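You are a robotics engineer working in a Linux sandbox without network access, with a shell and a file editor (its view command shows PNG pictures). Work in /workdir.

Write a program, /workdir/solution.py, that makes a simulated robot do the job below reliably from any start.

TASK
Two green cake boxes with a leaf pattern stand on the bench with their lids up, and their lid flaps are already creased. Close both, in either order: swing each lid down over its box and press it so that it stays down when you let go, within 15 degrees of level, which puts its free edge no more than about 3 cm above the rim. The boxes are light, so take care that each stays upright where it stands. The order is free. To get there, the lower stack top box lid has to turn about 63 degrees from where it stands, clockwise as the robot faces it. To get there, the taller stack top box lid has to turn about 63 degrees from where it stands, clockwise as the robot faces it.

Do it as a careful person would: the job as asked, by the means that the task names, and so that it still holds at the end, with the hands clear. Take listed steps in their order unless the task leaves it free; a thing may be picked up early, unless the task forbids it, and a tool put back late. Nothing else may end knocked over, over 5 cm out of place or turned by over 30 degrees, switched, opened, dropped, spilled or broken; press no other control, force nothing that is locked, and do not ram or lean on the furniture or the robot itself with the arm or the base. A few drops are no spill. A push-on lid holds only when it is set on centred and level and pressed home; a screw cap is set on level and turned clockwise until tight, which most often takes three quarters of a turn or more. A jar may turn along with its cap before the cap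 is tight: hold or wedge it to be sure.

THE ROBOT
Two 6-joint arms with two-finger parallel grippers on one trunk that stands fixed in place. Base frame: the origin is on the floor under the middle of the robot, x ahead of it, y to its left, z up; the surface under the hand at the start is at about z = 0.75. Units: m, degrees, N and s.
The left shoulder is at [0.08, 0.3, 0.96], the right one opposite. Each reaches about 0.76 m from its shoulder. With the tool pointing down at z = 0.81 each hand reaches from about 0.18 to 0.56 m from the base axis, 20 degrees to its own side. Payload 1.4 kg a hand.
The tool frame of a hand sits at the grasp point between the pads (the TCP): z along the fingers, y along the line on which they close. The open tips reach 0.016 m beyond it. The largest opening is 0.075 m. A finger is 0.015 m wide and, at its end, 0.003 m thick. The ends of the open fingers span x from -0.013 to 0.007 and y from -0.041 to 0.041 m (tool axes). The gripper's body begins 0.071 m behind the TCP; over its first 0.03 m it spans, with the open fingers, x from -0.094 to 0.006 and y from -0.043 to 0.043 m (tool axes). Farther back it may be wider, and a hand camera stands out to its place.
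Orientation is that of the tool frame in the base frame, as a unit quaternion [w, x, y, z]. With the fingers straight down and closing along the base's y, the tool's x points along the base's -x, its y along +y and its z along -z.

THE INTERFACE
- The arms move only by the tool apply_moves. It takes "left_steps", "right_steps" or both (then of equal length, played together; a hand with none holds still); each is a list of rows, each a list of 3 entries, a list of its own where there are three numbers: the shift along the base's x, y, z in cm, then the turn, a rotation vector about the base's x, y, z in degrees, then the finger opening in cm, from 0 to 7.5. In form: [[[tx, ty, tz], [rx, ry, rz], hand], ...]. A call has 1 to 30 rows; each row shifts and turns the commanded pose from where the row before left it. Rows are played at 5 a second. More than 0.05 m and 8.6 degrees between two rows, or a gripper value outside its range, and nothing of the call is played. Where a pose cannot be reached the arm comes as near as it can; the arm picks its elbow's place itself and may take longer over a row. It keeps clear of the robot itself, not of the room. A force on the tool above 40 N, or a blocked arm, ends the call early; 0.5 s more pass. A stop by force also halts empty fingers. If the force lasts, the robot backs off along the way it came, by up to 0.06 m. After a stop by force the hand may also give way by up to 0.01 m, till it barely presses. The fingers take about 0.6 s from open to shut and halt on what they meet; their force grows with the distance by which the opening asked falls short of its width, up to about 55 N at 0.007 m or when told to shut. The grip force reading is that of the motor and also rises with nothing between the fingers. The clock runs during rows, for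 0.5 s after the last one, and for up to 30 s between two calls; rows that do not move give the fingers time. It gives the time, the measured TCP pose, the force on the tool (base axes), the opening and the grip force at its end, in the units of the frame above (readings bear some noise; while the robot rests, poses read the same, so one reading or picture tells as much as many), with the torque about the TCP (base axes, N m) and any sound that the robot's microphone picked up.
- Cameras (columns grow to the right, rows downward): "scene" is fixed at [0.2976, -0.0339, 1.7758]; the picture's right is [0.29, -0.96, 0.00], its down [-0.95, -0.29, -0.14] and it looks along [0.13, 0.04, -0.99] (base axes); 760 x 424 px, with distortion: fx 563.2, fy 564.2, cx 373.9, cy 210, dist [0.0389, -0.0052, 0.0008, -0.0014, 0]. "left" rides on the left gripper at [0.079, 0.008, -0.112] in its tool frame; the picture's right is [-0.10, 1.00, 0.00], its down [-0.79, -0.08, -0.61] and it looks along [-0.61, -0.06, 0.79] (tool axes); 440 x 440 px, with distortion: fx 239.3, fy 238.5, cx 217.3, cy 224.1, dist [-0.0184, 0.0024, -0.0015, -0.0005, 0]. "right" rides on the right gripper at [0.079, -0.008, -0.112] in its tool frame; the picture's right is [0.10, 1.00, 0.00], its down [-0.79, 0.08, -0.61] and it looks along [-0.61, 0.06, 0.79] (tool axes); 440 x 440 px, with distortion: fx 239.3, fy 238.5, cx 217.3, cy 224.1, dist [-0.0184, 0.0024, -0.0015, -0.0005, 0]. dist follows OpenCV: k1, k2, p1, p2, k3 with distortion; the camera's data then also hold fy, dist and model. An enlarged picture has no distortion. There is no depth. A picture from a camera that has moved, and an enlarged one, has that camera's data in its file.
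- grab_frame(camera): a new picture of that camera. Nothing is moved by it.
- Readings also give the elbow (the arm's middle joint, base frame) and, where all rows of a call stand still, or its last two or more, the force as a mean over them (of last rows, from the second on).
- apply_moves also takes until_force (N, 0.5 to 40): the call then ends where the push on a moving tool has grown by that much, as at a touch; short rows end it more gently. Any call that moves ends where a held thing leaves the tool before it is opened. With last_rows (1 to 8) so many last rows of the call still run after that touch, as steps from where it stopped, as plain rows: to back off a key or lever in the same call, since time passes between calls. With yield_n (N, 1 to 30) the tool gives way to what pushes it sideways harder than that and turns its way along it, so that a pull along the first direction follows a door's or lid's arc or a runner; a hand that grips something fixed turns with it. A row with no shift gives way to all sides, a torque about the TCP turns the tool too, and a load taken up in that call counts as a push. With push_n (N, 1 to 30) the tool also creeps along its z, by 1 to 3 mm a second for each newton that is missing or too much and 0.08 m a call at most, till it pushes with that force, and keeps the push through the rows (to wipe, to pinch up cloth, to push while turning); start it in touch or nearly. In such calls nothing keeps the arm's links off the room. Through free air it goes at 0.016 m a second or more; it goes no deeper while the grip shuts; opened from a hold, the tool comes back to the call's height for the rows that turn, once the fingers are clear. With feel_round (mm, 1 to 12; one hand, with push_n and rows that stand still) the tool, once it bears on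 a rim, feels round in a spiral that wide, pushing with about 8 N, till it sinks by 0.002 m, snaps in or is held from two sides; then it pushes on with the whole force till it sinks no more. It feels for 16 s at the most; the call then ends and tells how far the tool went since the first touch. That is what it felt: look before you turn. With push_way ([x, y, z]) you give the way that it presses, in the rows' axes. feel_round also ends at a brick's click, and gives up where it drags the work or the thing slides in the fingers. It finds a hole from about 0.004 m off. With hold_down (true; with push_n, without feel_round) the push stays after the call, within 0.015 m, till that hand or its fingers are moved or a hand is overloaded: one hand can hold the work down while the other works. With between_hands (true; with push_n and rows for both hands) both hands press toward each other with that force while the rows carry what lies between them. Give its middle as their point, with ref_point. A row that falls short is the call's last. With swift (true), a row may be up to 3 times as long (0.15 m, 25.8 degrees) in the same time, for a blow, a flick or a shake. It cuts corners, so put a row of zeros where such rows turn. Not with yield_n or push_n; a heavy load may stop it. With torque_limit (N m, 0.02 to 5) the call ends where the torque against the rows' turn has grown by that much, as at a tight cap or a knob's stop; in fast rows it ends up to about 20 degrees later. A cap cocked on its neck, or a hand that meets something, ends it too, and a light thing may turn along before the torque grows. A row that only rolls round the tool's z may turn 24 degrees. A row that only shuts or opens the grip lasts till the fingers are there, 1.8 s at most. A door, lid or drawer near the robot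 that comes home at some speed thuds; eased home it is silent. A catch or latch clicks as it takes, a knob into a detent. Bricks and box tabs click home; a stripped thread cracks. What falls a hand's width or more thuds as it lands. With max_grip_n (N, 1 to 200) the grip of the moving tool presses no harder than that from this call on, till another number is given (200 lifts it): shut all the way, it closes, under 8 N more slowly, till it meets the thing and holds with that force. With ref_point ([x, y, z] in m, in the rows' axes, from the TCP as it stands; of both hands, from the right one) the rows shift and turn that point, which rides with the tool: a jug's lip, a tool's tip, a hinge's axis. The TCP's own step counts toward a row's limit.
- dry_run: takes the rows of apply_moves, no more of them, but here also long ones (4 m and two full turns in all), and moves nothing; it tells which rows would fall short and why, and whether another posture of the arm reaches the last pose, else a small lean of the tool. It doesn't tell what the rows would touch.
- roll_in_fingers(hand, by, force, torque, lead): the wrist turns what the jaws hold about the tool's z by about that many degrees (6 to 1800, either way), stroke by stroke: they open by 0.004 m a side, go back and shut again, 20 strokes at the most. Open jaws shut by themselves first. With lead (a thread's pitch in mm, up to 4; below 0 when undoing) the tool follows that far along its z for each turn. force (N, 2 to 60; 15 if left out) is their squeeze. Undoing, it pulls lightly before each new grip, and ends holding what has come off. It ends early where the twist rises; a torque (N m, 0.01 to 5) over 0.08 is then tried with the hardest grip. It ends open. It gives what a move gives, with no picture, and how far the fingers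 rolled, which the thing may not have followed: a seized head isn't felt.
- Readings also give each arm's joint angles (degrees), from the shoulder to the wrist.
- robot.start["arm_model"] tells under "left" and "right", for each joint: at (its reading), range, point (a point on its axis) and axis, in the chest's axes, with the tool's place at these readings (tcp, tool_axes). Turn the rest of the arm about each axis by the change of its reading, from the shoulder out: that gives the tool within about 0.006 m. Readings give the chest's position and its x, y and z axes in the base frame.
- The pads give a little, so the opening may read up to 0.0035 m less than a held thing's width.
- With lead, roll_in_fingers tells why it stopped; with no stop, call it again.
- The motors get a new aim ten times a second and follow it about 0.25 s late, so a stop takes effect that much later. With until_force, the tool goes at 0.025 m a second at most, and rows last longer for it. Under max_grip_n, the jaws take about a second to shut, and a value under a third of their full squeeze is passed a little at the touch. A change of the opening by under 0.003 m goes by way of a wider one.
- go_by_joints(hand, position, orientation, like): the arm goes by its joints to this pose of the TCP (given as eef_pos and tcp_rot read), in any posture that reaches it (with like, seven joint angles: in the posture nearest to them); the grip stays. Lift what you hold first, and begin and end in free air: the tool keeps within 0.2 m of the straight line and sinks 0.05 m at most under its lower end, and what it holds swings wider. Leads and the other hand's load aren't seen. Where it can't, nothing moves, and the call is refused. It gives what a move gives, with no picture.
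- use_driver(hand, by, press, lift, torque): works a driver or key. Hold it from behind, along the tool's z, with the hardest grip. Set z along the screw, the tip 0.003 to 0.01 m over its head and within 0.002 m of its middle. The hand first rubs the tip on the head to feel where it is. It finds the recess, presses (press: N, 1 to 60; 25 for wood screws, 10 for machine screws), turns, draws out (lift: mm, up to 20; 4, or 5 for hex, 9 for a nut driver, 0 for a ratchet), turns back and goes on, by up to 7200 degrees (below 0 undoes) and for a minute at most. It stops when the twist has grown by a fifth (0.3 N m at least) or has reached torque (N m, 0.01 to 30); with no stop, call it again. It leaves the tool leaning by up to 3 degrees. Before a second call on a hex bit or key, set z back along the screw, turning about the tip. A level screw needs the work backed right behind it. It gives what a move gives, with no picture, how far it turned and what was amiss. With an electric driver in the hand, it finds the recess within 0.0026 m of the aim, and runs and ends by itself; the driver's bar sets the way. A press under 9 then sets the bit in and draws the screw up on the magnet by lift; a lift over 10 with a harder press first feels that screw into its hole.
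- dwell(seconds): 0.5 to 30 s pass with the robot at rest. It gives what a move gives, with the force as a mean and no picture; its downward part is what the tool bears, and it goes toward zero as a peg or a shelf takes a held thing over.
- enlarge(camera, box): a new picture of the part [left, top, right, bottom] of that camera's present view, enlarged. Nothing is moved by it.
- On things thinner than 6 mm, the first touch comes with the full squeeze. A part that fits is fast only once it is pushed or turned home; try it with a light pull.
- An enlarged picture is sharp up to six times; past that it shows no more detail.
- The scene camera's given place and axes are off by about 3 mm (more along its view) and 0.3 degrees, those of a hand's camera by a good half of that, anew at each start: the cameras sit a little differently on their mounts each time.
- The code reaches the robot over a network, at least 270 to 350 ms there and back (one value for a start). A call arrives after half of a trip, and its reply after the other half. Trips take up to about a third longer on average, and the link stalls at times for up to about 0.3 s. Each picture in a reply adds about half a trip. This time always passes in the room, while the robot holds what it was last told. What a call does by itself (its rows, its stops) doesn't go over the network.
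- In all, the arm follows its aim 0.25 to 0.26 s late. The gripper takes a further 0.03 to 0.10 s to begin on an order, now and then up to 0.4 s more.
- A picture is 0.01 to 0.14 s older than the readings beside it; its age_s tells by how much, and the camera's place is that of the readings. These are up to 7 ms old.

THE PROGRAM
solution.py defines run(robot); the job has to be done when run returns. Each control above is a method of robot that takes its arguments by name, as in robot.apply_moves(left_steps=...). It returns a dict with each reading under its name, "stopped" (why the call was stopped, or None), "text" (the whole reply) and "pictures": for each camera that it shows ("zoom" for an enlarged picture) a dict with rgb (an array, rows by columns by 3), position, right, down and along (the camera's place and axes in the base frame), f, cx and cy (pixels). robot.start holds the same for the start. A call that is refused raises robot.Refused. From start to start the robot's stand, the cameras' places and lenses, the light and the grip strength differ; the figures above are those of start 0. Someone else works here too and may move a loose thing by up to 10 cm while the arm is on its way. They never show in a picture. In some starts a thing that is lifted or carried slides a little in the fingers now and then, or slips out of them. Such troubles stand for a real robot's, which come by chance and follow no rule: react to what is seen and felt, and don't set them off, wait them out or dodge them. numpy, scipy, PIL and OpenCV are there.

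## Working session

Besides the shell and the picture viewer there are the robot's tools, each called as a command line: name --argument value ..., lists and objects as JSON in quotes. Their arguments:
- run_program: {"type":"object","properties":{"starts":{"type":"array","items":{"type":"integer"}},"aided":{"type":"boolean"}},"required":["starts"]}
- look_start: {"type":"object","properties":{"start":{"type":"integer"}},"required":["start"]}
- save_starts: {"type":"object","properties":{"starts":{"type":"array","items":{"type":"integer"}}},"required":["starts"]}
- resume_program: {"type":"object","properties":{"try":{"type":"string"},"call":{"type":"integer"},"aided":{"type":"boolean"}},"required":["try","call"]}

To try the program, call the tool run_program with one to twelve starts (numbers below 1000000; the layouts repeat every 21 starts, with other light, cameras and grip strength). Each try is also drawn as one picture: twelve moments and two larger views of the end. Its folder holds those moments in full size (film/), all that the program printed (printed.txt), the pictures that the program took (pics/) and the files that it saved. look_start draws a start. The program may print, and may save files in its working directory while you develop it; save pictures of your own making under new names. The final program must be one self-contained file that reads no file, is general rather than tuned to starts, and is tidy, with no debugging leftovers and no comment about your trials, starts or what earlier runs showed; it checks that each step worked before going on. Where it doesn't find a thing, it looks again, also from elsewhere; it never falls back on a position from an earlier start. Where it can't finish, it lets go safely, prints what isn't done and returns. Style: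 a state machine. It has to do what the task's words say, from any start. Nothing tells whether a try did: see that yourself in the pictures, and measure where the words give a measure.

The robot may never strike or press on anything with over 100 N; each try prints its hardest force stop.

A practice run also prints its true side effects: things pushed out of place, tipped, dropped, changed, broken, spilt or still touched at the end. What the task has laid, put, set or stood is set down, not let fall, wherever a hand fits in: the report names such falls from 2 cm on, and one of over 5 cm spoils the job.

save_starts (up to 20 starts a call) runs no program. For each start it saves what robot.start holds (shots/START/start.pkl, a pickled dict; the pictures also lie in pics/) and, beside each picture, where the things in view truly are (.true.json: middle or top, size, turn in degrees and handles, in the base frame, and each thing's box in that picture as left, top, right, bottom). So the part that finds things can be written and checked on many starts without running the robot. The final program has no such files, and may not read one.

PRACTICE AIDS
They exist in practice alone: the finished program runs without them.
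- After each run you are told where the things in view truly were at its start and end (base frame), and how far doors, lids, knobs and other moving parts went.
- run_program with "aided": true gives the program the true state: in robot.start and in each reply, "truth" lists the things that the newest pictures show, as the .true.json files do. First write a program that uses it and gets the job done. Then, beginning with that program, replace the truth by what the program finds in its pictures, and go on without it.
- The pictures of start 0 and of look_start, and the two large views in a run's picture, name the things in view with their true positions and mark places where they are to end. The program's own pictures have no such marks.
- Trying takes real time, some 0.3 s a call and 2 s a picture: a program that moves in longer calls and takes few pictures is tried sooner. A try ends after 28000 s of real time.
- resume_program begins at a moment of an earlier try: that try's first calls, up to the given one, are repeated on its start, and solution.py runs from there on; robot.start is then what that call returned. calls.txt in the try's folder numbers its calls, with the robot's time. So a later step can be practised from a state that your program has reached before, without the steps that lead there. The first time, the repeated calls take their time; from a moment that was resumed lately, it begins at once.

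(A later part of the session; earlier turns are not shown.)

run_program --starts '[1,5,12,13]' --aided true

```text
start 1: the program ran to its end; ended at 70 s after 51 calls; force stops 0; side effects: none; picture: runs/005_start1/film.png
truly, at the start (base frame, m): lower stack top box lid middle [0.5, 0.104, 0.871], turned to 27.4 degrees (shut 90.0, open -25.0); taller stack top box lid middle [0.5, -0.136, 0.871], turned to 27.4 degrees (shut 90.0, open -25.0); taller stack top box left dust flap middle [0.434, -0.156, 0.861], turned to 94.9 degrees (shut 89.0, open 0.0); taller stack top box tuck flap middle [0.5, -0.173, 0.919], turned to 95.3 degrees (shut 82.0, open 0.0); cake box middle [0.5, -0.171, 0.784], turned 0.0 degrees; lower stack top box left dust flap middle [0.434, 0.084, 0.861], turned to 94.9 degrees (shut 89.0, open 0.0); order card middle [0.6, -0.35, 0.75], turned -88.0 degrees; lower stack top box tuck flap middle [0.5, 0.067, 0.919], turned to 95.3 degrees (shut 82.0, open 0.0); cake box middle [0.5, 0.069, 0.784], turned 0.0 degrees; lower stack top box right dust flap middle [0.566, 0.084, 0.861], turned to 94.9 degrees (shut 89.0, open 0.0); top green box blank tuck flap middle [0.648, 0.363, 0.758], turned to -0.1 degrees (shut 90.0, open 0.0); green box blank tuck flap middle [0.645, 0.37, 0.754], turned to 0.0 degrees (shut 90.0, open 0.0); green box blank tuck flap middle [0.648, 0.363, 0.757], turned to -0.1 degrees (shut 90.0, open 0.0); green box blank tuck flap middle [0.646, 0.371, 0.753], turned to 0.0 degrees (shut 90.0, open 0.0); green box blank tuck flap middle [0.651, 0.376, 0.756], turned to -0.0 degrees (shut 90.0, open 0.0); green box blank tuck flap middle [0.652, 0.396, 0.752], turned to 0.0 degrees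 (shut 90.0, open 0.0)
truly, at the end (base frame, m): lower stack top box lid middle [0.498, 0.074, 0.825], turned to 83.7 degrees (shut 90.0, open -25.0); taller stack top box lid middle [0.498, -0.17, 0.825], turned to 83.8 degrees (shut 90.0, open -25.0); taller stack top box tuck flap middle [0.495, -0.23, 0.821], turned to 95.1 degrees (shut 82.0, open 0.0); taller stack top box left dust flap middle [0.432, -0.169, 0.803], turned to 95.1 degrees (shut 89.0, open 0.0); cake box middle [0.498, -0.173, 0.784], turned -3.0 degrees; taller stack top box right dust flap middle [0.564, -0.176, 0.803], turned to 95.2 degrees (shut 89.0, open 0.0); lower stack top box left dust flap middle [0.432, 0.074, 0.803], turned to 95.2 degrees (shut 89.0, open 0.0); order card middle [0.6, -0.35, 0.75], turned -88.0 degrees; cake box middle [0.498, 0.071, 0.784], turned -2.0 degrees; lower stack top box right dust flap middle [0.563, 0.069, 0.803], turned to 95.2 degrees (shut 89.0, open 0.0); top green box blank tuck flap middle [0.648, 0.363, 0.758], turned to -0.1 degrees (shut 90.0, open 0.0); green box blank tuck flap middle [0.648, 0.363, 0.757], turned to -0.1 degrees (shut 90.0, open 0.0); green box blank tuck flap middle [0.645, 0.37, 0.754], turned to 0.0 degrees (shut 90.0, open 0.0); lower stack top box tuck flap middle [0.495, 0.014, 0.821], turned to 95.1 degrees (shut 82.0, open 0.0); green box blank tuck flap middle [0.646, 0.371, 0.753], turned to 0.0 degrees (shut 90.0, open 0.0); green box blank tuck flap middle [0.651, 0.376, 0.756], turned to -0.0 degrees (shut 90.0, open 0.0)
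truly, parts that move: lower stack top box lid turns from 90 (shut) to -25 (open) degrees: 27.4 at the start, 27.4 to 96 on the way, 83.7 at the end; taller stack top box lid turns from 90 (shut) to -25 (open) degrees: 27.4 at the start, 27.4 to 96.1 on the way, 83.8 at the end; taller stack top box left dust flap turns from 89 (shut) to 0 (open) degrees: 94.9 at the start, 94.9 to 97.4 on the way, 95.1 at the end; taller stack top box tuck flap turns from 82 (shut) to 0 (open) degrees: 95.3 at the start, 95.1 to 95.3 on the way, 95.1 at the end; lower stack top box left dust flap turns from 89 (shut) to 0 (open) degrees: 94.9 at the start, 94.9 to 97.2 on the way, 95.2 at the end; lower stack top box tuck flap turns from 82 (shut) to 0 (open) degrees: 95.3 at the start, 95.1 to 95.3 on the way, 95.1 at the end; lower stack top box right dust flap turns from 89 (shut) to 0 (open) degrees: 94.9 at the start, 94.9 to 97.1 on the way, 95.2 at the end; top green box blank tuck flap turns from 90 (shut) to 0 (open) degrees: -0.1 at the start, -0.1 to -0.1 on the way, -0.1 at the end
0.071, -2.0, 83.7, 'l'), (0.5, -0.171, 0.0, 27.4, 't')]
right way0.7 t 41.3 cmd [ 0.4484 -0.1797  0.9848] err [-1.  -0.2 -0.8] F [-3.9, -3.1, -2.8] None [(0.498, 0.071, -2.0, 83.7, 'l'), (0.5, -0.171, 0.0, 27.4, 't')]
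right way1.0 t 42.8 cmd [ 0.4747 -0.1162  0.9848] err [-1.3  0.2  0.4] F [-5.3, -4.7, -2.8] None [(0.498, 0.071, -2.0, 83.7, 'l'), (0.5, -0.171, 0.0, 27.4, 't')]
right hover t 43.9 cmd [ 0.4747 -0.1162  0.9848] err [-0.5  0.3  1. ] F [0.4, -0.8, -0.8] None [(0.498, 0.071, -2.0, 83.7, 'l'), (0.5, -0.171, 0.0, 27.4, 't')]
right down t 45.6 cmd [ 0.4747 -0.1162  0.9248] err [0.1 1.2 4.8] F [0.4, 0.6, 2.2] None [(0.498, 0.071, -2.0, 83.7, 'l'), (0.5, -0.171, 0.0, 27.4, 't')]
right mid t 50.1 cmd [ 0.4747 -0.2029  0.8339] err [3.9 2.1 5.8] F [-1.4, 0.2, 3.9] None [(0.498, 0.071, -2.0, 83.7, 'l'), (0.5, -0.172, 0.0, 86.8, 't')]
right lift t 52.9 cmd [ 0.3973 -0.303   0.9846] err [ 2.1 -0.5 -0.9] F [5.2, 1.8, 3.3] None [(0.498, 0.071, -2.0, 83.7, 'l'), (0.5, -0.171, 0.0, 74.6, 't')]
right back t 56.1 cmd [ 0.4747 -0.169   0.903 ] err [3.5 2.  3.8] F [2.6, 0.9, 2.7] None [(0.498, 0.071, -2.0, 83.7, 'l'), (0.5, -0.171, 0.0, 74.6, 't')]
right swing t 58.6 cmd [ 0.4747 -0.2026  0.8385] err [1.1 1.5 5.8] F [0.5, 0.9, 3.0] None [(0.498, 0.071, -2.0, 83.7, 'l'), (0.5, -0.171, 0.0, 84.2, 't')]
right press t 59.8 cmd [ 0.4747 -0.2026  0.8315] err [1.4 1.4 5.8] F [-0.7, -0.6, 3.5] None [(0.498, 0.071, -2.0, 83.7, 'l'), (0.5, -0.171, 0.0, 88.4, 't')]
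right press t 60.9 cmd [ 0.4747 -0.2026  0.8245] err [2.1 1.4 6. ] F [1.7, 1.3, 2.4] None [(0.498, 0.071, -2.0, 83.7, 'l'), (0.5, -0.171, 0.0, 92.5, 't')]
right press t 62.0 cmd [ 0.4747 -0.2026  0.8175] err [3.7 2.  7.6] F [-0.2, 0.0, 2.7] None [(0.498, 0.071, -2.0, 83.7, 'l'), (0.5, -0.171, 0.0, 95.7, 't')]
right press t 63.1 cmd [ 0.4747 -0.2026  0.8105] err [ 8.   3.2 13.8] F [-1.9, 0.9, 5.4] None [(0.498, 0.071, -2.0, 83.7, 'l'), (0.505, -0.169, 0.0, 95.8, 't')]
right press t 64.2 cmd [ 0.4747 -0.2026  0.8035] err [15.   5.1 20.2] F [-2.6, -1.1, 7.1] None [(0.498, 0.071, -2.0, 83.7, 'l'), (0.512, -0.167, 0.0, 95.9, 't')]
right press t 65.3 cmd [ 0.4747 -0.2026  0.7965] err [21.8  6.5 26.4] F [-1.2, -0.3, 5.9] None [(0.498, 0.071, -2.0, 83.7, 'l'), (0.516, -0.167, 0.0, 96.1, 't')]
MOVED lift (0.516, -0.167, 0.0, 96.1, 't') (0.498, -0.173, -3.0, 83.8, 't')
right lift t 68.2 cmd [ 0.3973 -0.303   0.9846] err [2.9 2.1 2. ] F [4.3, 0.7, 1.7] None [(0.498, 0.071, -2.0, 83.7, 'l'), (0.498, -0.173, -3.0, 83.8, 't')]

start 5: the program ran to its end; ended at 65 s after 51 calls; force stops 0; side effects: none; picture: runs/005_start5/film.png
truly, at the start (base frame, m): lower stack top box lid middle [0.55, 0.154, 0.871], turned to 27.4 degrees (shut 90.0, open -25.0); taller stack top box lid middle [0.55, -0.086, 0.871], turned to 27.4 degrees (shut 90.0, open -25.0); lower stack top box left dust flap middle [0.484, 0.134, 0.861], turned to 94.9 degrees (shut 89.0, open 0.0); taller stack top box left dust flap middle [0.484, -0.106, 0.861], turned to 94.9 degrees (shut 89.0, open 0.0); taller stack top box tuck flap middle [0.55, -0.123, 0.919], turned to 95.3 degrees (shut 82.0, open 0.0); lower stack top box tuck flap middle [0.55, 0.117, 0.919], turned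 to 95.3 degrees (shut 82.0, open 0.0); cake box middle [0.55, -0.121, 0.784], turned 0.0 degrees; cake box middle [0.55, 0.119, 0.784], turned 0.0 degrees; lower stack top box right dust flap middle [0.616, 0.134, 0.861], turned to 94.9 degrees (shut 89.0, open 0.0); order card middle [0.65, -0.3, 0.75], turned -88.0 degrees; taller stack top box right dust flap middle [0.616, -0.106, 0.861], turned to 94.9 degrees (shut 89.0, open 0.0); ink pad middle [0.649, -0.455, 0.757], turned -90.0 degrees; top green box blank tuck flap middle [0.698, 0.413, 0.758], turned to -0.1 degrees (shut 90.0, open 0.0); green box blank tuck flap middle [0.695, 0.42, 0.754], turned to 0.0 degrees (shut 90.0, open 0.0); green box blank tuck flap middle [0.701, 0.426, 0.756], turned to -0.0 degrees (shut 90.0, open 0.0); green box blank tuck flap middle [0.702, 0.446, 0.752], turned to 0.0 degrees (shut 90.0, open 0.0)
truly, at the end (base frame, m): lower stack top box lid middle [0.546, 0.123, 0.825], turned to 83.5 degrees (shut 90.0, open -25.0); taller stack top box lid middle [0.547, -0.124, 0.825], turned to 83.6 degrees (shut 90.0, open -25.0); taller stack top box tuck flap middle [0.547, -0.184, 0.821], turned to 95.1 degrees (shut 82.0, open 0.0); taller stack top box left dust flap middle [0.482, -0.125, 0.803], turned to 95.2 degrees (shut 89.0, open 0.0); lower stack top box left dust flap middle [0.48, 0.123, 0.803], turned to 95.3 degrees (shut 89.0, open 0.0); cake box middle [0.547, -0.127, 0.784], turned -1.0 degrees; cake box middle [0.546, 0.12, 0.784], turned -3.0 degrees; lower stack top box tuck flap middle [0.543, 0.062, 0.821], turned to 95.1 degrees (shut 82.0, open 0.0); taller stack top box right dust flap middle [0.613, -0.127, 0.803], turned to 95.3 degrees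 (shut 89.0, open 0.0); lower stack top box right dust flap middle [0.611, 0.117, 0.803], turned to 95.3 degrees (shut 89.0, open 0.0); order card middle [0.65, -0.3, 0.75], turned -88.0 degrees; ink pad middle [0.649, -0.455, 0.757], turned -90.0 degrees; top green box blank tuck flap middle [0.698, 0.413, 0.758], turned to -0.1 degrees (shut 90.0, open 0.0); green box blank tuck flap middle [0.698, 0.413, 0.757], turned to -0.1 degrees (shut 90.0, open 0.0); green box blank tuck flap middle [0.695, 0.42, 0.754], turned to 0.0 degrees (shut 90.0, open 0.0); green box blank tuck flap middle [0.696, 0.421, 0.753], turned to 0.0 degrees (shut 90.0, open 0.0)
truly, parts that move: lower stack top box lid turns from 90 (shut) to -25 (open) degrees: 27.4 at the start, 27.4 to 95.8 on the way, 83.5 at the end; taller stack top box lid turns from 90 (shut) to -25 (open) degrees: 27.4 at the start, 27.4 to 95.9 on the way, 83.6 at the end; lower stack top box left dust flap turns from 89 (shut) to 0 (open) degrees: 94.9 at the start, 94.9 to 95.3 on the way, 95.3 at the end; taller stack top box left dust flap turns from 89 (shut) to 0 (open) degrees: 94.9 at the start, 94.9 to 96.3 on the way, 95.2 at the end; taller stack top box tuck flap turns from 82 (shut) to 0 (open) degrees: 95.3 at the start, 95.1 to 95.3 on the way, 95.1 at the end; lower stack top box tuck flap turns from 82 (shut) to 0 (open) degrees: 95.3 at the start, 95.1 to 95.3 on the way, 95.1 at the end; lower stack top box right dust flap turns from 89 (shut) to 0 (open) degrees: 94.9 at the start, 94.9 to 95.3 on the way, 95.3 at the end; taller stack top box right dust flap turns from 89 (shut) to 0 (open) degrees: 94.9 at the start, 94.9 to 96.3 on the way, 95.3 at the end
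12, -3.0, 83.5, 'l'), (0.55, -0.121, 0.0, 27.4, 't')]
right way0.7 t 38.2 cmd [ 0.4814 -0.1455  0.9847] err [-1.5 -2.1  0.8] F [-6.0, -4.2, -3.6] None [(0.546, 0.12, -3.0, 83.5, 'l'), (0.55, -0.121, 0.0, 27.4, 't')]
right way1.0 t 39.9 cmd [ 0.5247 -0.0662  0.9848] err [-0.4 -2.2  0.3] F [-6.9, -6.4, -4.2] None [(0.546, 0.12, -3.0, 83.5, 'l'), (0.55, -0.121, 0.0, 27.4, 't')]
right hover t 40.9 cmd [ 0.5247 -0.0662  0.9848] err [-0.4 -2.1  0.4] F [-4.3, -3.1, -2.4] None [(0.546, 0.12, -3.0, 83.5, 'l'), (0.55, -0.121, 0.0, 27.4, 't')]
right down t 42.5 cmd [ 0.5247 -0.0662  0.9248] err [ 1.2 -0.1  8.1] F [-0.5, -1.0, 2.9] None [(0.546, 0.12, -3.0, 83.5, 'l'), (0.55, -0.121, 0.0, 27.4, 't')]
right mid t 46.7 cmd [ 0.5247 -0.1523  0.8415] err [2.7 2.7 7.2] F [-0.3, 0.4, 2.3] None [(0.546, 0.12, -3.0, 83.5, 'l'), (0.551, -0.124, 1.0, 81.0, 't')]
right lift t 49.5 cmd [ 0.3974 -0.2993  0.9843] err [ 2.1 -1.8  1.8] F [4.8, 1.1, 2.1] None [(0.546, 0.12, -3.0, 83.5, 'l'), (0.55, -0.124, 1.0, 68.3, 't')]
right back t 52.9 cmd [ 0.5247 -0.1223  0.903 ] err [2.4 0.2 5.6] F [0.1, 0.2, 3.0] None [(0.546, 0.12, -3.0, 83.5, 'l'), (0.55, -0.124, 1.0, 68.3, 't')]
right swing t 55.3 cmd [ 0.5253 -0.1558  0.8385] err [1.8 1.8 7.3] F [-0.8, 0.9, 2.4] None [(0.546, 0.12, -3.0, 83.5, 'l'), (0.55, -0.124, 1.0, 83.1, 't')]
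right press t 56.3 cmd [ 0.5253 -0.1558  0.8315] err [1.6 1.7 7.9] F [0.3, 0.9, 2.0] None [(0.546, 0.12, -3.0, 83.5, 'l'), (0.55, -0.124, 1.0, 87.0, 't')]
right press t 57.4 cmd [ 0.5253 -0.1558  0.8245] err [1.4 1.8 7.2] F [0.6, 1.2, 2.4] None [(0.546, 0.12, -3.0, 83.5, 'l'), (0.55, -0.124, 1.0, 91.8, 't')]
right press t 58.4 cmd [ 0.5253 -0.1558  0.8175] err [2.  1.8 7.9] F [-1.2, 0.7, 2.7] None [(0.546, 0.12, -3.0, 83.5, 'l'), (0.55, -0.124, 1.0, 95.7, 't')]
right press t 59.4 cmd [ 0.5253 -0.1558  0.8105] err [ 5.2  2.9 14.4] F [-0.5, 1.2, 3.7] None [(0.546, 0.12, -3.0, 83.5, 'l'), (0.553, -0.123, 1.0, 95.7, 't')]
right press t 60.5 cmd [ 0.5253 -0.1558  0.8035] err [10.6  4.8 20.5] F [-1.2, 1.0, 5.1] None [(0.546, 0.12, -3.0, 83.5, 'l'), (0.559, -0.121, 1.0, 95.9, 't')]
right press t 61.5 cmd [ 0.5253 -0.1558  0.7965] err [15.5  6.6 26.9] F [1.7, 1.2, 6.2] None [(0.546, 0.12, -3.0, 83.5, 'l'), (0.564, -0.119, 2.0, 95.9, 't')]
MOVED lift (0.564, -0.119, 2.0, 95.9, 't') (0.547, -0.127, -1.0, 83.6, 't')
right lift t 64.4 cmd [ 0.3974 -0.2993  0.9843] err [ 2.2 -0.1  1.4] F [3.6, 1.2, 2.1] None [(0.546, 0.12, -3.0, 83.5, 'l'), (0.547, -0.127, -1.0, 83.6, 't')]

start 12: the program ran to its end; ended at 63 s after 51 calls; force stops 0; side effects: none; picture: runs/005_start12/film.png
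truly, at the start (base frame, m): lower stack top box lid middle [0.5, 0.154, 0.871], turned to 27.4 degrees (shut 90.0, open -25.0); taller stack top box lid middle [0.5, -0.086, 0.871], turned to 27.4 degrees (shut 90.0, open -25.0); lower stack top box left dust flap middle [0.434, 0.134, 0.861], turned to 94.9 degrees (shut 89.0, open 0.0); taller stack top box left dust flap middle [0.434, -0.106, 0.861], turned to 94.9 degrees (shut 89.0, open 0.0); taller stack top box tuck flap middle [0.5, -0.123, 0.919], turned to 95.3 degrees (shut 82.0, open 0.0); lower stack top box tuck flap middle [0.5, 0.117, 0.919], turned to 95.3 degrees (shut 82.0, open 0.0); cake box middle [0.5, -0.121, 0.784], turned 0.0 degrees; cake box middle [0.5, 0.119, 0.784], turned 0.0 degrees; order card middle [0.6, -0.3, 0.75], turned -88.0 degrees; lower stack top box right dust flap middle [0.566, 0.134, 0.861], turned to 94.9 degrees (shut 89.0, open 0.0); taller stack top box right dust flap middle [0.566, -0.106, 0.861], turned to 94.9 degrees (shut 89.0, open 0.0); ink pad middle [0.599, -0.455, 0.757], turned -90.0 degrees; top green box blank tuck flap middle [0.648, 0.413, 0.758], turned to -0.1 degrees (shut 90.0, open 0.0); green box blank tuck flap middle [0.645, 0.42, 0.754], turned to 0.0 degrees (shut 90.0, open 0.0); ink pad lid middle [0.671, -0.455, 0.752], turned to 180.0 degrees (shut 0.0, open 180.0); top green box blank left dust flap middle [0.72, 0.325, 0.758], turned to 0.0 degrees (shut 90.0, open 0.0)
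truly, at the end (base frame, m): lower stack top box lid middle [0.499, 0.123, 0.825], turned to 83.5 degrees (shut 90.0, open -25.0); taller stack top box lid middle [0.497, -0.12, 0.825], turned to 83.5 degrees (shut 90.0, open -25.0); taller stack top box tuck flap middle [0.496, -0.18, 0.821], turned to 95.1 degrees (shut 82.0, open 0.0); taller stack top box left dust flap middle [0.431, -0.121, 0.803], turned to 95.3 degrees (shut 89.0, open 0.0); lower stack top box left dust flap middle [0.433, 0.122, 0.803], turned to 95.3 degrees (shut 89.0, open 0.0); cake box middle [0.497, -0.123, 0.784], turned -1.0 degrees; cake box middle [0.499, 0.12, 0.784], turned -1.0 degrees; taller stack top box right dust flap middle [0.563, -0.124, 0.803], turned to 95.4 degrees (shut 89.0, open 0.0); order card middle [0.6, -0.3, 0.75], turned -88.0 degrees; lower stack top box tuck flap middle [0.498, 0.063, 0.821], turned to 95.1 degrees (shut 82.0, open 0.0); lower stack top box right dust flap middle [0.565, 0.12, 0.803], turned to 95.3 degrees (shut 89.0, open 0.0); ink pad middle [0.599, -0.455, 0.757], turned -90.0 degrees; top green box blank tuck flap middle [0.648, 0.413, 0.758], turned to -0.1 degrees (shut 90.0, open 0.0); green box blank tuck flap middle [0.648, 0.413, 0.757], turned to -0.1 degrees (shut 90.0, open 0.0); green box blank tuck flap middle [0.645, 0.42, 0.754], turned to 0.0 degrees (shut 90.0, open 0.0); green box blank tuck flap middle [0.646, 0.421, 0.753], turned to 0.0 degrees (shut 90.0, open 0.0)
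truly, parts that move: lower stack top box lid turns from 90 (shut) to -25 (open) degrees: 27.4 at the start, 27.4 to 95.8 on the way, 83.5 at the end; taller stack top box lid turns from 90 (shut) to -25 (open) degrees: 27.4 at the start, 27.4 to 95.8 on the way, 83.5 at the end; lower stack top box left dust flap turns from 89 (shut) to 0 (open) degrees: 94.9 at the start, 94.9 to 95.9 on the way, 95.3 at the end; taller stack top box left dust flap turns from 89 (shut) to 0 (open) degrees: 94.9 at the start, 94.9 to 95.6 on the way, 95.3 at the end; taller stack top box tuck flap turns from 82 (shut) to 0 (open) degrees: 95.3 at the start, 95.1 to 95.3 on the way, 95.1 at the end; lower stack top box tuck flap turns from 82 (shut) to 0 (open) degrees: 95.3 at the start, 95.1 to 95.3 on the way, 95.1 at the end; lower stack top box right dust flap turns from 89 (shut) to 0 (open) degrees: 94.9 at the start, 94.9 to 95.9 on the way, 95.3 at the end; taller stack top box right dust flap turns from 89 (shut) to 0 (open) degrees: 94.9 at the start, 94.9 to 95.7 on the way, 95.4 at the end
.499, 0.12, -1.0, 83.5, 'l'), (0.5, -0.121, 0.0, 27.4, 't')]
right way0.7 t 36.6 cmd [ 0.4481 -0.1467  0.9847] err [-3.8 -1.7  2.1] F [-6.0, -4.8, -3.2] None [(0.499, 0.12, -1.0, 83.5, 'l'), (0.5, -0.121, 0.0, 27.4, 't')]
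right way1.0 t 38.0 cmd [ 0.4747 -0.0662  0.9848] err [-0.4  0.3  3.1] F [-6.5, -6.1, -4.1] None [(0.499, 0.12, -1.0, 83.5, 'l'), (0.5, -0.121, 0.0, 27.4, 't')]
right hover t 39.0 cmd [ 0.4747 -0.0662  0.9848] err [-0.4  0.4  3.2] F [-4.9, -4.2, -1.8] None [(0.499, 0.12, -1.0, 83.5, 'l'), (0.5, -0.121, 0.0, 27.4, 't')]
right down t 40.6 cmd [ 0.4747 -0.0662  0.9248] err [0.1 1.6 7.5] F [3.2, 2.5, 3.0] None [(0.499, 0.12, -1.0, 83.5, 'l'), (0.5, -0.121, 0.0, 27.4, 't')]
right mid t 44.7 cmd [ 0.4747 -0.1529  0.8292] err [2.9 1.5 6.2] F [-0.7, 0.0, 3.4] None [(0.499, 0.12, -1.0, 83.5, 'l'), (0.5, -0.121, 0.0, 87.3, 't')]
right lift t 47.7 cmd [ 0.3964 -0.3029  0.9843] err [-1.5  1.7  3.1] F [5.3, 1.4, 1.8] None [(0.499, 0.12, -1.0, 83.5, 'l'), (0.499, -0.12, 0.0, 74.8, 't')]
right back t 50.9 cmd [ 0.4737 -0.118   0.903 ] err [2.  0.3 4.4] F [-1.0, -0.2, 1.3] None [(0.499, 0.12, -1.0, 83.5, 'l'), (0.499, -0.12, 0.0, 74.8, 't')]
right swing t 53.3 cmd [ 0.4737 -0.1516  0.8385] err [1.  0.4 5.6] F [-2.5, -0.4, 1.6] None [(0.499, 0.12, -1.0, 83.5, 'l'), (0.499, -0.12, 0.0, 81.9, 't')]
right press t 54.3 cmd [ 0.4737 -0.1516  0.8315] err [1.  0.6 6.1] F [-0.2, 1.4, 2.2] None [(0.499, 0.12, -1.0, 83.5, 'l'), (0.499, -0.12, 0.0, 86.1, 't')]
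right press t 55.3 cmd [ 0.4737 -0.1516  0.8245] err [2.  1.2 4.3] F [0.5, 1.7, 1.6] None [(0.499, 0.12, -1.0, 83.5, 'l'), (0.499, -0.12, 0.0, 91.7, 't')]
right press t 56.3 cmd [ 0.4737 -0.1516  0.8175] err [2.1 1.4 6.2] F [0.7, 0.2, 1.4] None [(0.499, 0.12, -1.0, 83.5, 'l'), (0.499, -0.12, 0.0, 95.0, 't')]
right press t 57.3 cmd [ 0.4737 -0.1516  0.8105] err [ 5.3  2.9 11.6] F [-0.8, 0.0, 3.1] None [(0.499, 0.12, -1.0, 83.5, 'l'), (0.502, -0.119, 0.0, 95.7, 't')]
right press t 58.3 cmd [ 0.4737 -0.1516  0.8035] err [10.3  4.3 18. ] F [0.6, 1.2, 4.5] None [(0.499, 0.12, -1.0, 83.5, 'l'), (0.507, -0.117, 0.0, 95.8, 't')]
right press t 59.2 cmd [ 0.4737 -0.1516  0.7965] err [17.3  7.  24.4] F [-0.7, -0.2, 5.5] None [(0.499, 0.12, -1.0, 83.5, 'l'), (0.511, -0.115, 0.0, 95.8, 't')]
MOVED lift (0.511, -0.115, 0.0, 95.8, 't') (0.497, -0.123, -1.0, 83.5, 't')
right lift t 62.2 cmd [ 0.3964 -0.3029  0.9843] err [ 0.2 -2.5  2.7] F [4.6, 1.9, 2.3] None [(0.499, 0.12, -1.0, 83.5, 'l'), (0.497, -0.123, -1.0, 83.5, 't')]

start 13: the program ran to its end; ended at 63 s after 51 calls; force stops 0; side effects: none; picture: runs/005_start13/film.png
truly, at the start (base frame, m): lower stack top box lid middle [0.5, 0.104, 0.871], turned to 27.4 degrees (shut 90.0, open -25.0); taller stack top box lid middle [0.5, -0.136, 0.871], turned to 27.4 degrees (shut 90.0, open -25.0); taller stack top box left dust flap middle [0.434, -0.156, 0.861], turned to 94.9 degrees (shut 89.0, open 0.0); taller stack top box tuck flap middle [0.5, -0.173, 0.919], turned to 95.3 degrees (shut 82.0, open 0.0); cake box middle [0.5, -0.171, 0.784], turned 0.0 degrees; lower stack top box left dust flap middle [0.434, 0.084, 0.861], turned to 94.9 degrees (shut 89.0, open 0.0); taller stack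 top box right dust flap middle [0.566, -0.156, 0.861], turned to 94.9 degrees (shut 89.0, open 0.0); order card middle [0.6, -0.35, 0.75], turned -88.0 degrees; lower stack top box tuck flap middle [0.5, 0.067, 0.919], turned to 95.3 degrees (shut 82.0, open 0.0); lower stack top box right dust flap middle [0.566, 0.084, 0.861], turned to 94.9 degrees (shut 89.0, open 0.0); cake box middle [0.5, 0.069, 0.784], turned 0.0 degrees; top green box blank tuck flap middle [0.648, 0.363, 0.758], turned to -0.1 degrees (shut 90.0, open 0.0); green box blank tuck flap middle [0.645, 0.37, 0.754], turned to 0.0 degrees (shut 90.0, open 0.0); green box blank tuck flap middle [0.646, 0.371, 0.753], turned to 0.0 degrees (shut 90.0, open 0.0); green box blank tuck flap middle [0.651, 0.376, 0.756], turned to -0.0 degrees (shut 90.0, open 0.0); green box blank tuck flap middle [0.652, 0.396, 0.752], turned to 0.0 degrees (shut 90.0, open 0.0)
truly, at the end (base frame, m): lower stack top box lid middle [0.499, 0.073, 0.825], turned to 83.6 degrees (shut 90.0, open -25.0); taller stack top box lid middle [0.501, -0.172, 0.825], turned to 83.8 degrees (shut 90.0, open -25.0); taller stack top box tuck flap middle [0.498, -0.232, 0.821], turned to 95.1 degrees (shut 82.0, open 0.0); taller stack top box left dust flap middle [0.435, -0.171, 0.803], turned to 95.1 degrees (shut 89.0, open 0.0); cake box middle [0.501, -0.174, 0.784], turned -2.0 degrees; taller stack top box right dust flap middle [0.566, -0.176, 0.803], turned to 95.2 degrees (shut 89.0, open 0.0); lower stack top box left dust flap middle [0.433, 0.07, 0.803], turned to 95.3 degrees (shut 89.0, open 0.0); order card middle [0.6, -0.35, 0.75], turned -88.0 degrees; cake box middle [0.499, 0.07, 0.784], turned 0.0 degrees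; lower stack top box right dust flap middle [0.565, 0.07, 0.803], turned to 95.3 degrees (shut 89.0, open 0.0); top green box blank tuck flap middle [0.648, 0.363, 0.758], turned to -0.1 degrees (shut 90.0, open 0.0); lower stack top box tuck flap middle [0.499, 0.012, 0.821], turned to 95.1 degrees (shut 82.0, open 0.0); green box blank tuck flap middle [0.648, 0.363, 0.757], turned to -0.1 degrees (shut 90.0, open 0.0); green box blank tuck flap middle [0.645, 0.37, 0.754], turned to 0.0 degrees (shut 90.0, open 0.0); green box blank tuck flap middle [0.646, 0.371, 0.753], turned to 0.0 degrees (shut 90.0, open 0.0); ink pad middle [0.599, -0.505, 0.757], turned -90.0 degrees
truly, parts that move: lower stack top box lid turns from 90 (shut) to -25 (open) degrees: 27.4 at the start, 27.4 to 95.9 on the way, 83.6 at the end; taller stack top box lid turns from 90 (shut) to -25 (open) degrees: 27.4 at the start, 27.4 to 96.1 on the way, 83.8 at the end; taller stack top box left dust flap turns from 89 (shut) to 0 (open) degrees: 94.9 at the start, 94.9 to 97.4 on the way, 95.1 at the end; taller stack top box tuck flap turns from 82 (shut) to 0 (open) degrees: 95.3 at the start, 95.1 to 95.3 on the way, 95.1 at the end; lower stack top box left dust flap turns from 89 (shut) to 0 (open) degrees: 94.9 at the start, 94.9 to 96.3 on the way, 95.3 at the end; taller stack top box right dust flap turns from 89 (shut) to 0 (open) degrees: 94.9 at the start, 94.9 to 97.5 on the way, 95.2 at the end; lower stack top box tuck flap turns from 82 (shut) to 0 (open) degrees: 95.3 at the start, 95.1 to 95.3 on the way, 95.1 at the end; lower stack top box right dust flap turns from 89 (shut) to 0 (open) degrees: 94.9 at the start, 94.9 to 96.2 on the way, 95.3 at the end
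.499, 0.07, 0.0, 83.6, 'l'), (0.5, -0.171, 0.0, 27.4, 't')]
right way0.7 t 37.5 cmd [ 0.4486 -0.1794  0.9847] err [-0.1 -0.3  1. ] F [-5.8, -4.1, -3.6] None [(0.499, 0.07, 0.0, 83.6, 'l'), (0.5, -0.171, 0.0, 27.4, 't')]
right way1.0 t 38.9 cmd [ 0.4747 -0.1162  0.9848] err [-2.1 -0.6  2.1] F [-7.1, -5.6, -4.1] None [(0.499, 0.07, 0.0, 83.6, 'l'), (0.5, -0.171, 0.0, 27.4, 't')]
right hover t 39.8 cmd [ 0.4747 -0.1162  0.9848] err [-1.6 -0.2  2.5] F [-3.5, -3.8, -2.5] None [(0.499, 0.07, 0.0, 83.6, 'l'), (0.5, -0.171, 0.0, 27.4, 't')]
right down t 41.4 cmd [ 0.4747 -0.1162  0.9248] err [0.1 1.1 5.7] F [-0.6, -0.4, 2.2] None [(0.499, 0.07, 0.0, 83.6, 'l'), (0.5, -0.171, 0.0, 27.4, 't')]
right mid t 45.5 cmd [ 0.4747 -0.2025  0.839 ] err [0.4 0.8 6.3] F [-0.1, 0.2, 3.3] None [(0.499, 0.07, 0.0, 83.6, 'l'), (0.5, -0.173, 1.0, 86.4, 't')]
right lift t 47.8 cmd [ 0.398  -0.3022  0.9845] err [ 2.  -0.6  0.1] F [5.0, 1.8, 1.8] None [(0.499, 0.07, 0.0, 83.6, 'l'), (0.499, -0.172, 0.0, 74.1, 't')]
right back t 50.7 cmd [ 0.4737 -0.17    0.903 ] err [-0.3  1.3  7.2] F [-1.4, -0.4, 2.4] None [(0.499, 0.07, 0.0, 83.6, 'l'), (0.499, -0.172, 0.0, 74.1, 't')]
right swing t 53.0 cmd [ 0.4737 -0.2036  0.8385] err [-0.2  2.4  6.7] F [0.4, 1.0, 2.2] None [(0.499, 0.07, 0.0, 83.6, 'l'), (0.499, -0.172, 0.0, 86.5, 't')]
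right press t 54.0 cmd [ 0.4737 -0.2036  0.8315] err [0.4 2.4 6.2] F [-1.6, 0.1, 3.3] None [(0.499, 0.07, 0.0, 83.6, 'l'), (0.499, -0.172, 0.0, 91.0, 't')]
right press t 55.0 cmd [ 0.4737 -0.2036  0.8245] err [1.  2.5 5.6] F [1.2, 1.6, 4.0] None [(0.499, 0.07, 0.0, 83.6, 'l'), (0.499, -0.172, 0.0, 95.7, 't')]
right press t 56.0 cmd [ 0.4737 -0.2036  0.8175] err [ 4.9  3.8 12.1] F [-0.9, 1.6, 4.8] None [(0.499, 0.07, 0.0, 83.6, 'l'), (0.503, -0.171, 0.0, 95.8, 't')]
right press t 57.0 cmd [ 0.4737 -0.2036  0.8105] err [10.9  4.7 18.2] F [-2.6, 0.1, 6.6] None [(0.499, 0.07, 0.0, 83.6, 'l'), (0.51, -0.17, 1.0, 95.9, 't')]
right press t 57.9 cmd [ 0.4737 -0.2036  0.8035] err [16.6  6.6 24.6] F [-2.3, -0.8, 8.7] None [(0.499, 0.07, 0.0, 83.6, 'l'), (0.516, -0.168, 1.0, 96.1, 't')]
right press t 58.9 cmd [ 0.4737 -0.2036  0.7965] err [23.2  8.5 30.9] F [-2.5, -0.7, 9.5] None [(0.499, 0.07, 0.0, 83.6, 'l'), (0.523, -0.166, 1.0, 96.1, 't')]
MOVED lift (0.523, -0.166, 1.0, 96.1, 't') (0.501, -0.174, -2.0, 83.8, 't')
right lift t 61.7 cmd [ 0.398  -0.3022  0.9845] err [ 2.2  0.1 -1.9] F [5.3, 1.0, 1.9] None [(0.499, 0.07, 0.0, 83.6, 'l'), (0.501, -0.174, -2.0, 83.8, 't')]
```

```bash
cd /workdir; grep -H MOVED runs/005*/printed.txt | grep -v lift; cat > dev/sheet.py <<'EOF'
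import pickle,sys,glob,numpy as np,cv2
def sheet(ims,cols,w,h,out):
    S=np.zeros((h*((len(ims)+cols-1)//cols),w*cols,3),np.uint8)
    for i,m in enumerate(ims):
        H,W=m.shape[:2]
        if W>H: m=m[:,(W-H)//2:(W+H)//2] if w==h else m
        S[(i//cols)*h:(i//cols+1)*h,(i%cols)*w:(i%cols+1)*w]=cv2.resize(m,(w,h),interpolation=cv2.INTER_AREA)
    cv2.imwrite(out,S[:,:,::-1])
if __name__=='__main__':
    ims=[]
    for f in sorted(glob.glob(sys.argv[1]+'/data.pkl')):
        for d in pickle.load(open(f,'rb')):
            if d['tag']=='standoff':
                ims+=[p['rgb'] for k,p in d['pics'].items() if k!='scene']
        for d in pickle.load(open(f,'rb'))[-1:]:
            ims+=[p['rgb'] for k,p in d['pics'].items() if k!='scene']
    sheet(ims,5,300,300,'/tmp/s.png')
EOF
python3 dev/sheet.py 'runs/005*'
```

```text
(no output)
```

View /tmp/s.png

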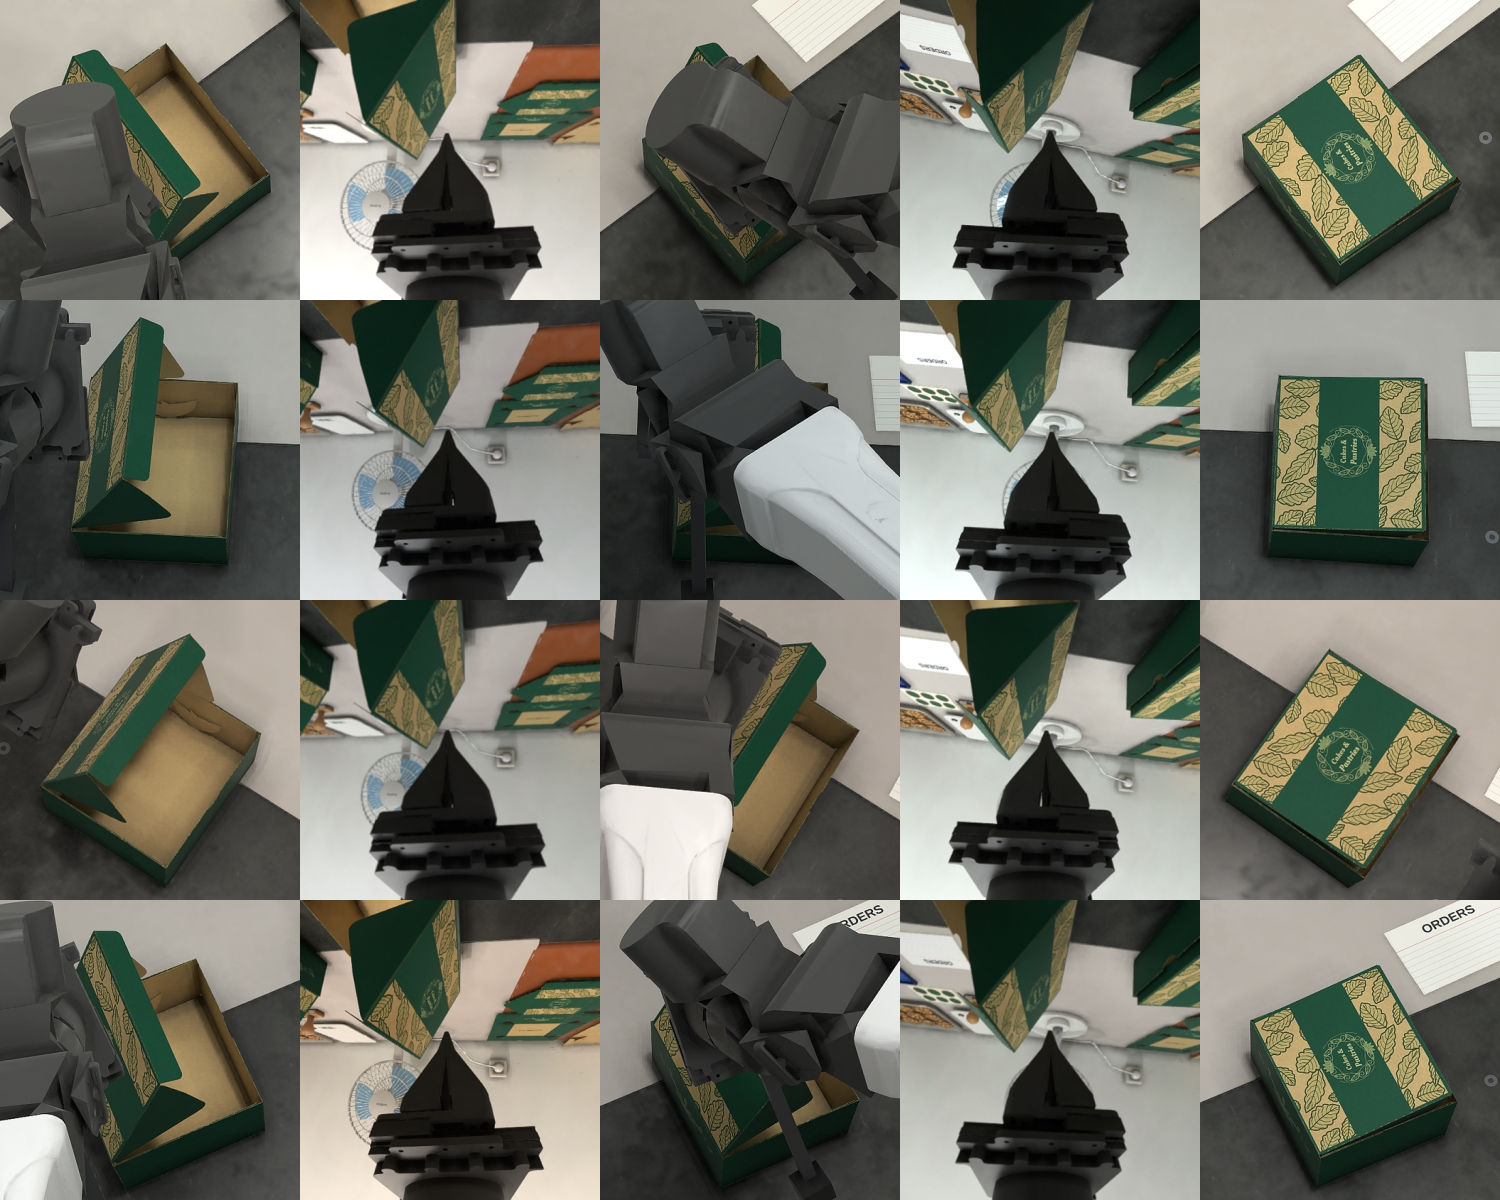

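```bash
cd /workdir/dev; cat > vis.py <<'EOF'
import cv2
import numpy as np

BENCH_Z = 0.75
G = dict(HALF_LONG=0.069, HALF_WIDE=0.062, HEIGHT=0.068, LID_HALF=0.068, LID=0.119, TUCK=0.02, DUST=0.045,
         B0=0.002, B1=0.036, B2=0.082, B3=0.117, D0=0.004, D1=0.095, D2=0.113, D3=0.117, BM=0.002, HV=0.062)
GREEN, KRAFT, LEAVES = (255, 0), (0, 255), (30, 200)


def smoothstep(v, lo, hi):
    return np.clip((v - lo) / (hi - lo), 0, 1)


def colour_map(rgb):
    img = np.log(cv2.GaussianBlur(rgb.astype(np.float32), (0, 0), 0.7) + 6)
    gr, gb = img[..., 1] - img[..., 0], img[..., 1] - img[..., 2]
    grey = (np.abs(gr) < 0.25) & (np.abs(gb) < 0.25)
    if grey.any():
        gr, gb = gr - np.median(gr[grey]), gb - np.median(gb[grey])
    green = smoothstep(gr, 0.15, 0.45) * smoothstep(gb, -0.1, 0.05)
    kraft = smoothstep(gb, 0.18, 0.36) * smoothstep(gr, -0.6, -0.45) * (1 - green)
    return np.dstack([green, kraft]).astype(np.float32)


class View:
    def __init__(self, pic, shrink=1):
        rgb = pic['rgb']
        K = np.array([[pic['f'], 0, pic['cx']], [0, pic.get('fy', pic['f']), pic['cy']], [0, 0, 1]])
        colours = colour_map(rgb)
        weight = np.ones(rgb.shape[:2], np.float32)
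        dist = np.array(pic.get('dist', np.zeros(5)), float)
        self.colours = cv2.undistort(colours, K, dist)
        self.weight = cv2.undistort(weight, K, dist)
        if shrink > 1:
            self.colours, self.weight = (cv2.resize(m, None, fx=1 / shrink, fy=1 / shrink, interpolation=cv2.INTER_AREA) for m in (self.colours, self.weight))
            K = np.array([[1 / shrink, 0, 0.5 / shrink - 0.5], [0, 1 / shrink, 0.5 / shrink - 0.5], [0, 0, 1]]) @ K
        self.position = np.array(pic['position'])
        self.P = K @ np.array([pic['right'], pic['down'], pic['along']])

    def project(self, pts):
        h = (np.asarray(pts) - self.position) @ self.P.T
        return h[..., :2] / np.maximum(h[..., 2:], 0.005)

    def on_plane(self, uv, z):
        ray = np.linalg.solve(self.P, [uv[0], uv[1], 1])
        return self.position + ray * (z - self.position[2]) / ray[2]


def faces(pose):
    g = G
    x, y, yaw, lid = pose[:4]
    dz = pose[4] if len(pose) > 4 else 0
    a, b, h, w, L = g['HALF_LONG'], g['HALF_WIDE'], g['HEIGHT'], g['LID_HALF'], g['LID']
    s, c = np.sin(np.radians(lid)), np.cos(np.radians(lid))
    def on_lid(pts):
        return np.array(pts) @ np.array([[1, 0, 0], [0, -s, c], [0, -c, -s]]) + [0, g['HV'], h]
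    def strip(r0, r1, w):
        return on_lid([(w, r0, 0), (-w, r0, 0), (-w, r1, 0), (w, r1, 0)])
    dust = np.array([(w, g['D0'], 0), (w, g['D3'], 0), (w - 0.004, g['D2'], g['DUST']), (w - 0.004, g['D1'], g['DUST'])])
    F = [(on_lid(dust), GREEN), (on_lid(dust[::-1] * [-1, 1, 1]), GREEN),
         (on_lid([(w, L, 0), (-w, L, 0), (-w, L - 0.002, g['TUCK']), (w, L - 0.002, g['TUCK'])]), GREEN),
         ([(a, b, 0), (a, -b, 0), (-a, -b, 0), (-a, b, 0)], GREEN)]
    ring = [(a, b), (-a, b), (-a, -b), (a, -b)]
    for p, q in zip(ring, ring[1:] + ring[:1]):
        F.append(([(*p, 0), (*q, 0), (*q, h), (*p, h)], GREEN))
    F += [(strip(0, L, w), GREEN), (strip(g['B0'], g['B1'], w - g['BM']), LEAVES), (strip(g['B2'], g['B3'], w - g['BM']), LEAVES)]
    s, c = np.sin(np.radians(yaw)), np.cos(np.radians(yaw))
    quads = np.array([f for f, _ in F], float) @ np.array([[c, s, 0], [-s, c, 0], [0, 0, 1]]) + [x, y, BENCH_Z + dz]
    return quads, [k for _, k in F]


def window(view, pose, margin):
    uv = view.project(faces(pose)[0]).reshape(-1, 2)
    size = view.weight.shape[::-1]
    return np.clip(uv.min(0) - margin, 0, size).astype(int), np.clip(uv.max(0) + margin, 0, size).astype(int)


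def render(view, pose, lo, hi):
    quads, paints = faces(pose)
    normals = np.cross(quads[:, 2] - quads[:, 0], quads[:, 3] - quads[:, 1])
    outside = np.sum(normals * (view.position - quads[:, 0]), 1) > 0
    uv = np.round((view.project(quads) - lo) * 2 * 16 + 8).astype(np.int32)
    img = np.zeros((2 * (hi[1] - lo[1]), 2 * (hi[0] - lo[0]), 2), np.uint8)
    for i in np.argsort(outside, kind='stable'):
        cv2.fillConvexPoly(img, uv[i], paints[i] if outside[i] else KRAFT, cv2.LINE_8, 4)
    return cv2.resize(img, None, fx=0.5, fy=0.5, interpolation=cv2.INTER_AREA).astype(np.float32) / 255


STEP = np.array([0.001, 0.001, 0.7, 1.0, 0.002])


def refine(view, pose, blurs=(6, 3, 1.5), dz_sigma=None):
    pose = np.array(pose, float)
    n = len(pose)
    for blur in blurs:
        lo, hi = window(view, pose, 4 * blur + 6)
        if min(hi - lo) < 8:
            return pose, 0.0
        cut = np.s_[lo[1]:hi[1], lo[0]:hi[0]]
        seen, weight = view.colours[cut], view.weight[cut][..., None]
        k = max(1, int(blur))
        def residual(p):
            return cv2.GaussianBlur((render(view, p, lo, hi) - seen) * weight, (0, 0), blur)[::k, ::k].ravel()
        steps = np.diag(STEP[:n] * max(1, blur / 2))
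        r = residual(pose)
        for _ in range(12):
            J = np.array([residual(pose + d) - residual(pose - d) for d in steps]) / 2
            H = J @ J.T
            move = -np.linalg.solve(H + (1e-4 * np.trace(H) + 1e-6) * np.eye(n), J @ r)
            trials = [pose + f * move @ steps for f in (0.5, 1, 2.5)]
            rs = [residual(t) for t in trials]
            best = np.argmin([q @ q for q in rs])
            if rs[best] @ rs[best] >= r @ r:
                break
            pose, r = trials[best], rs[best]
    model = cv2.GaussianBlur(render(view, pose, lo, hi) * weight, (0, 0), blur)[::k, ::k].ravel()
    return pose, 1 - (r @ r) / (model @ model + 1e-6)


def overlay(pic, view, pose):
    img = cv2.resize(np.ascontiguousarray(pic['rgb']), view.weight.shape[::-1]).copy()
    for q in view.project(faces(pose)[0]):
        cv2.polylines(img, [np.round(q * 16).astype(np.int32)], True, (255, 0, 255), 1, cv2.LINE_AA, 4)
    return img
EOF
cat > t1.py <<'EOF'
from vis import *
from sheet import sheet
import pickle,glob,time
ims=[]
for f in sorted(glob.glob('../runs/005*/data.pkl')):
    for d in pickle.load(open(f,'rb')):
        for k,p in d['pics'].items():
            if not k.startswith('zoom') or d['tag']=='standoff': continue
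            tr=np.array(d['boxes'][k[-1]][:4])
            v=View(p,2); t=time.time()
            pose,q=refine(v,tr+[0.005,-0.005,3,-5])
            print(f[8:20],d['tag'],k,tr[3],np.round((pose-tr)*[1000,1000,1,1],1),round(float(q),3),round(time.time()-t,2))
            if len(ims)<12 and (d['tag']!='start' or k[-1]=='l') and k[-1]=='l':
                v1=View(p); ims.append(overlay(p,v1,pose))
                if d['tag']=='start': ims.append((np.dstack([v1.colours[...,1],v1.colours[...,0],0*v1.weight])*255).astype('uint8'))
sheet(ims,4,400,400,'/tmp/s.png')
EOF
python3 t1.py
```

```text
005_start1/d start zoom_l 27.4 [-1.  -1.5 -0.3  0.5] 0.936 0.43
005_start1/d start zoom_t 27.4 [-2.2  0.  -0.4  0.7] 0.887 0.68
005_start1/d half zoom_l 54.3 [-0.2 -1.  -0.2  0.9] 0.935 0.49
005_start1/d shut zoom_l 83.7 [-0.7 -1.2 -0.6  2.2] 0.928 0.45
005_start1/d half zoom_t 74.6 [-3.3 -0.6 -0.7 -6.9] 0.861 0.24
005_start1/d shut zoom_t 83.8 [-2.1 -0.4 -0.5 -0.6] 0.863 0.4
005_start12/ start zoom_l 27.4 [-0.2 -2.6  0.1 -0.3] 0.841 0.59
005_start12/ start zoom_t 27.4 [-0.2 -1.9  0.   0.4] 0.886 0.32
005_start12/ half zoom_l 71.1 [ 1.9 -2.7 -0.3 -0.3] 0.902 0.33
005_start12/ shut zoom_l 83.5 [ 1.9 -1.6  0.3  1.4] 0.908 0.39
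005_start12/ half zoom_t 74.8 [ 1.8 -2.7 -0.6  0.9] 0.918 0.34
005_start12/ shut zoom_t 83.5 [ 0.9 -2.2 -0.9 -1.6] 0.926 0.18
005_start13/ start zoom_l 27.4 [-4.1 -2.4 -0.3 -0.2] 0.831 0.79
005_start13/ start zoom_t 27.4 [-4.5  0.9 -0.1  0.5] 0.916 0.66
005_start13/ half zoom_l 74.3 [-2.4 -0.9  0.3  2.2] 0.878 0.56
005_start13/ shut zoom_l 83.6 [-2.4 -0.8 -0.3  2.7] 0.884 0.67
005_start13/ half zoom_t 74.1 [-3.3  0.7  0.1 -0. ] 0.912 0.91
005_start13/ shut zoom_t 83.8 [-3.4  0.5 -0.1  3. ] 0.925 0.54
005_start5/d start zoom_l 27.4 [-3.7 -0.8  0.1  0.4] 0.905 0.48
005_start5/d start zoom_t 27.4 [-3.8  0.  -0.2  0.7] 0.876 0.38
005_start5/d half zoom_l 48.5 [-2.8 -0.3  0.3  1.1] 0.926 0.43
005_start5/d shut zoom_l 83.5 [-2.5 -1.   0.3  1. ] 0.94 0.42
005_start5/d half zoom_t 68.3 [-2.6 -0.4 -0.3 -2.5] 0.903 0.33
005_start5/d shut zoom_t 83.6 [-2.8 -0.  -0.4 -0.9] 0.903 0.48
```

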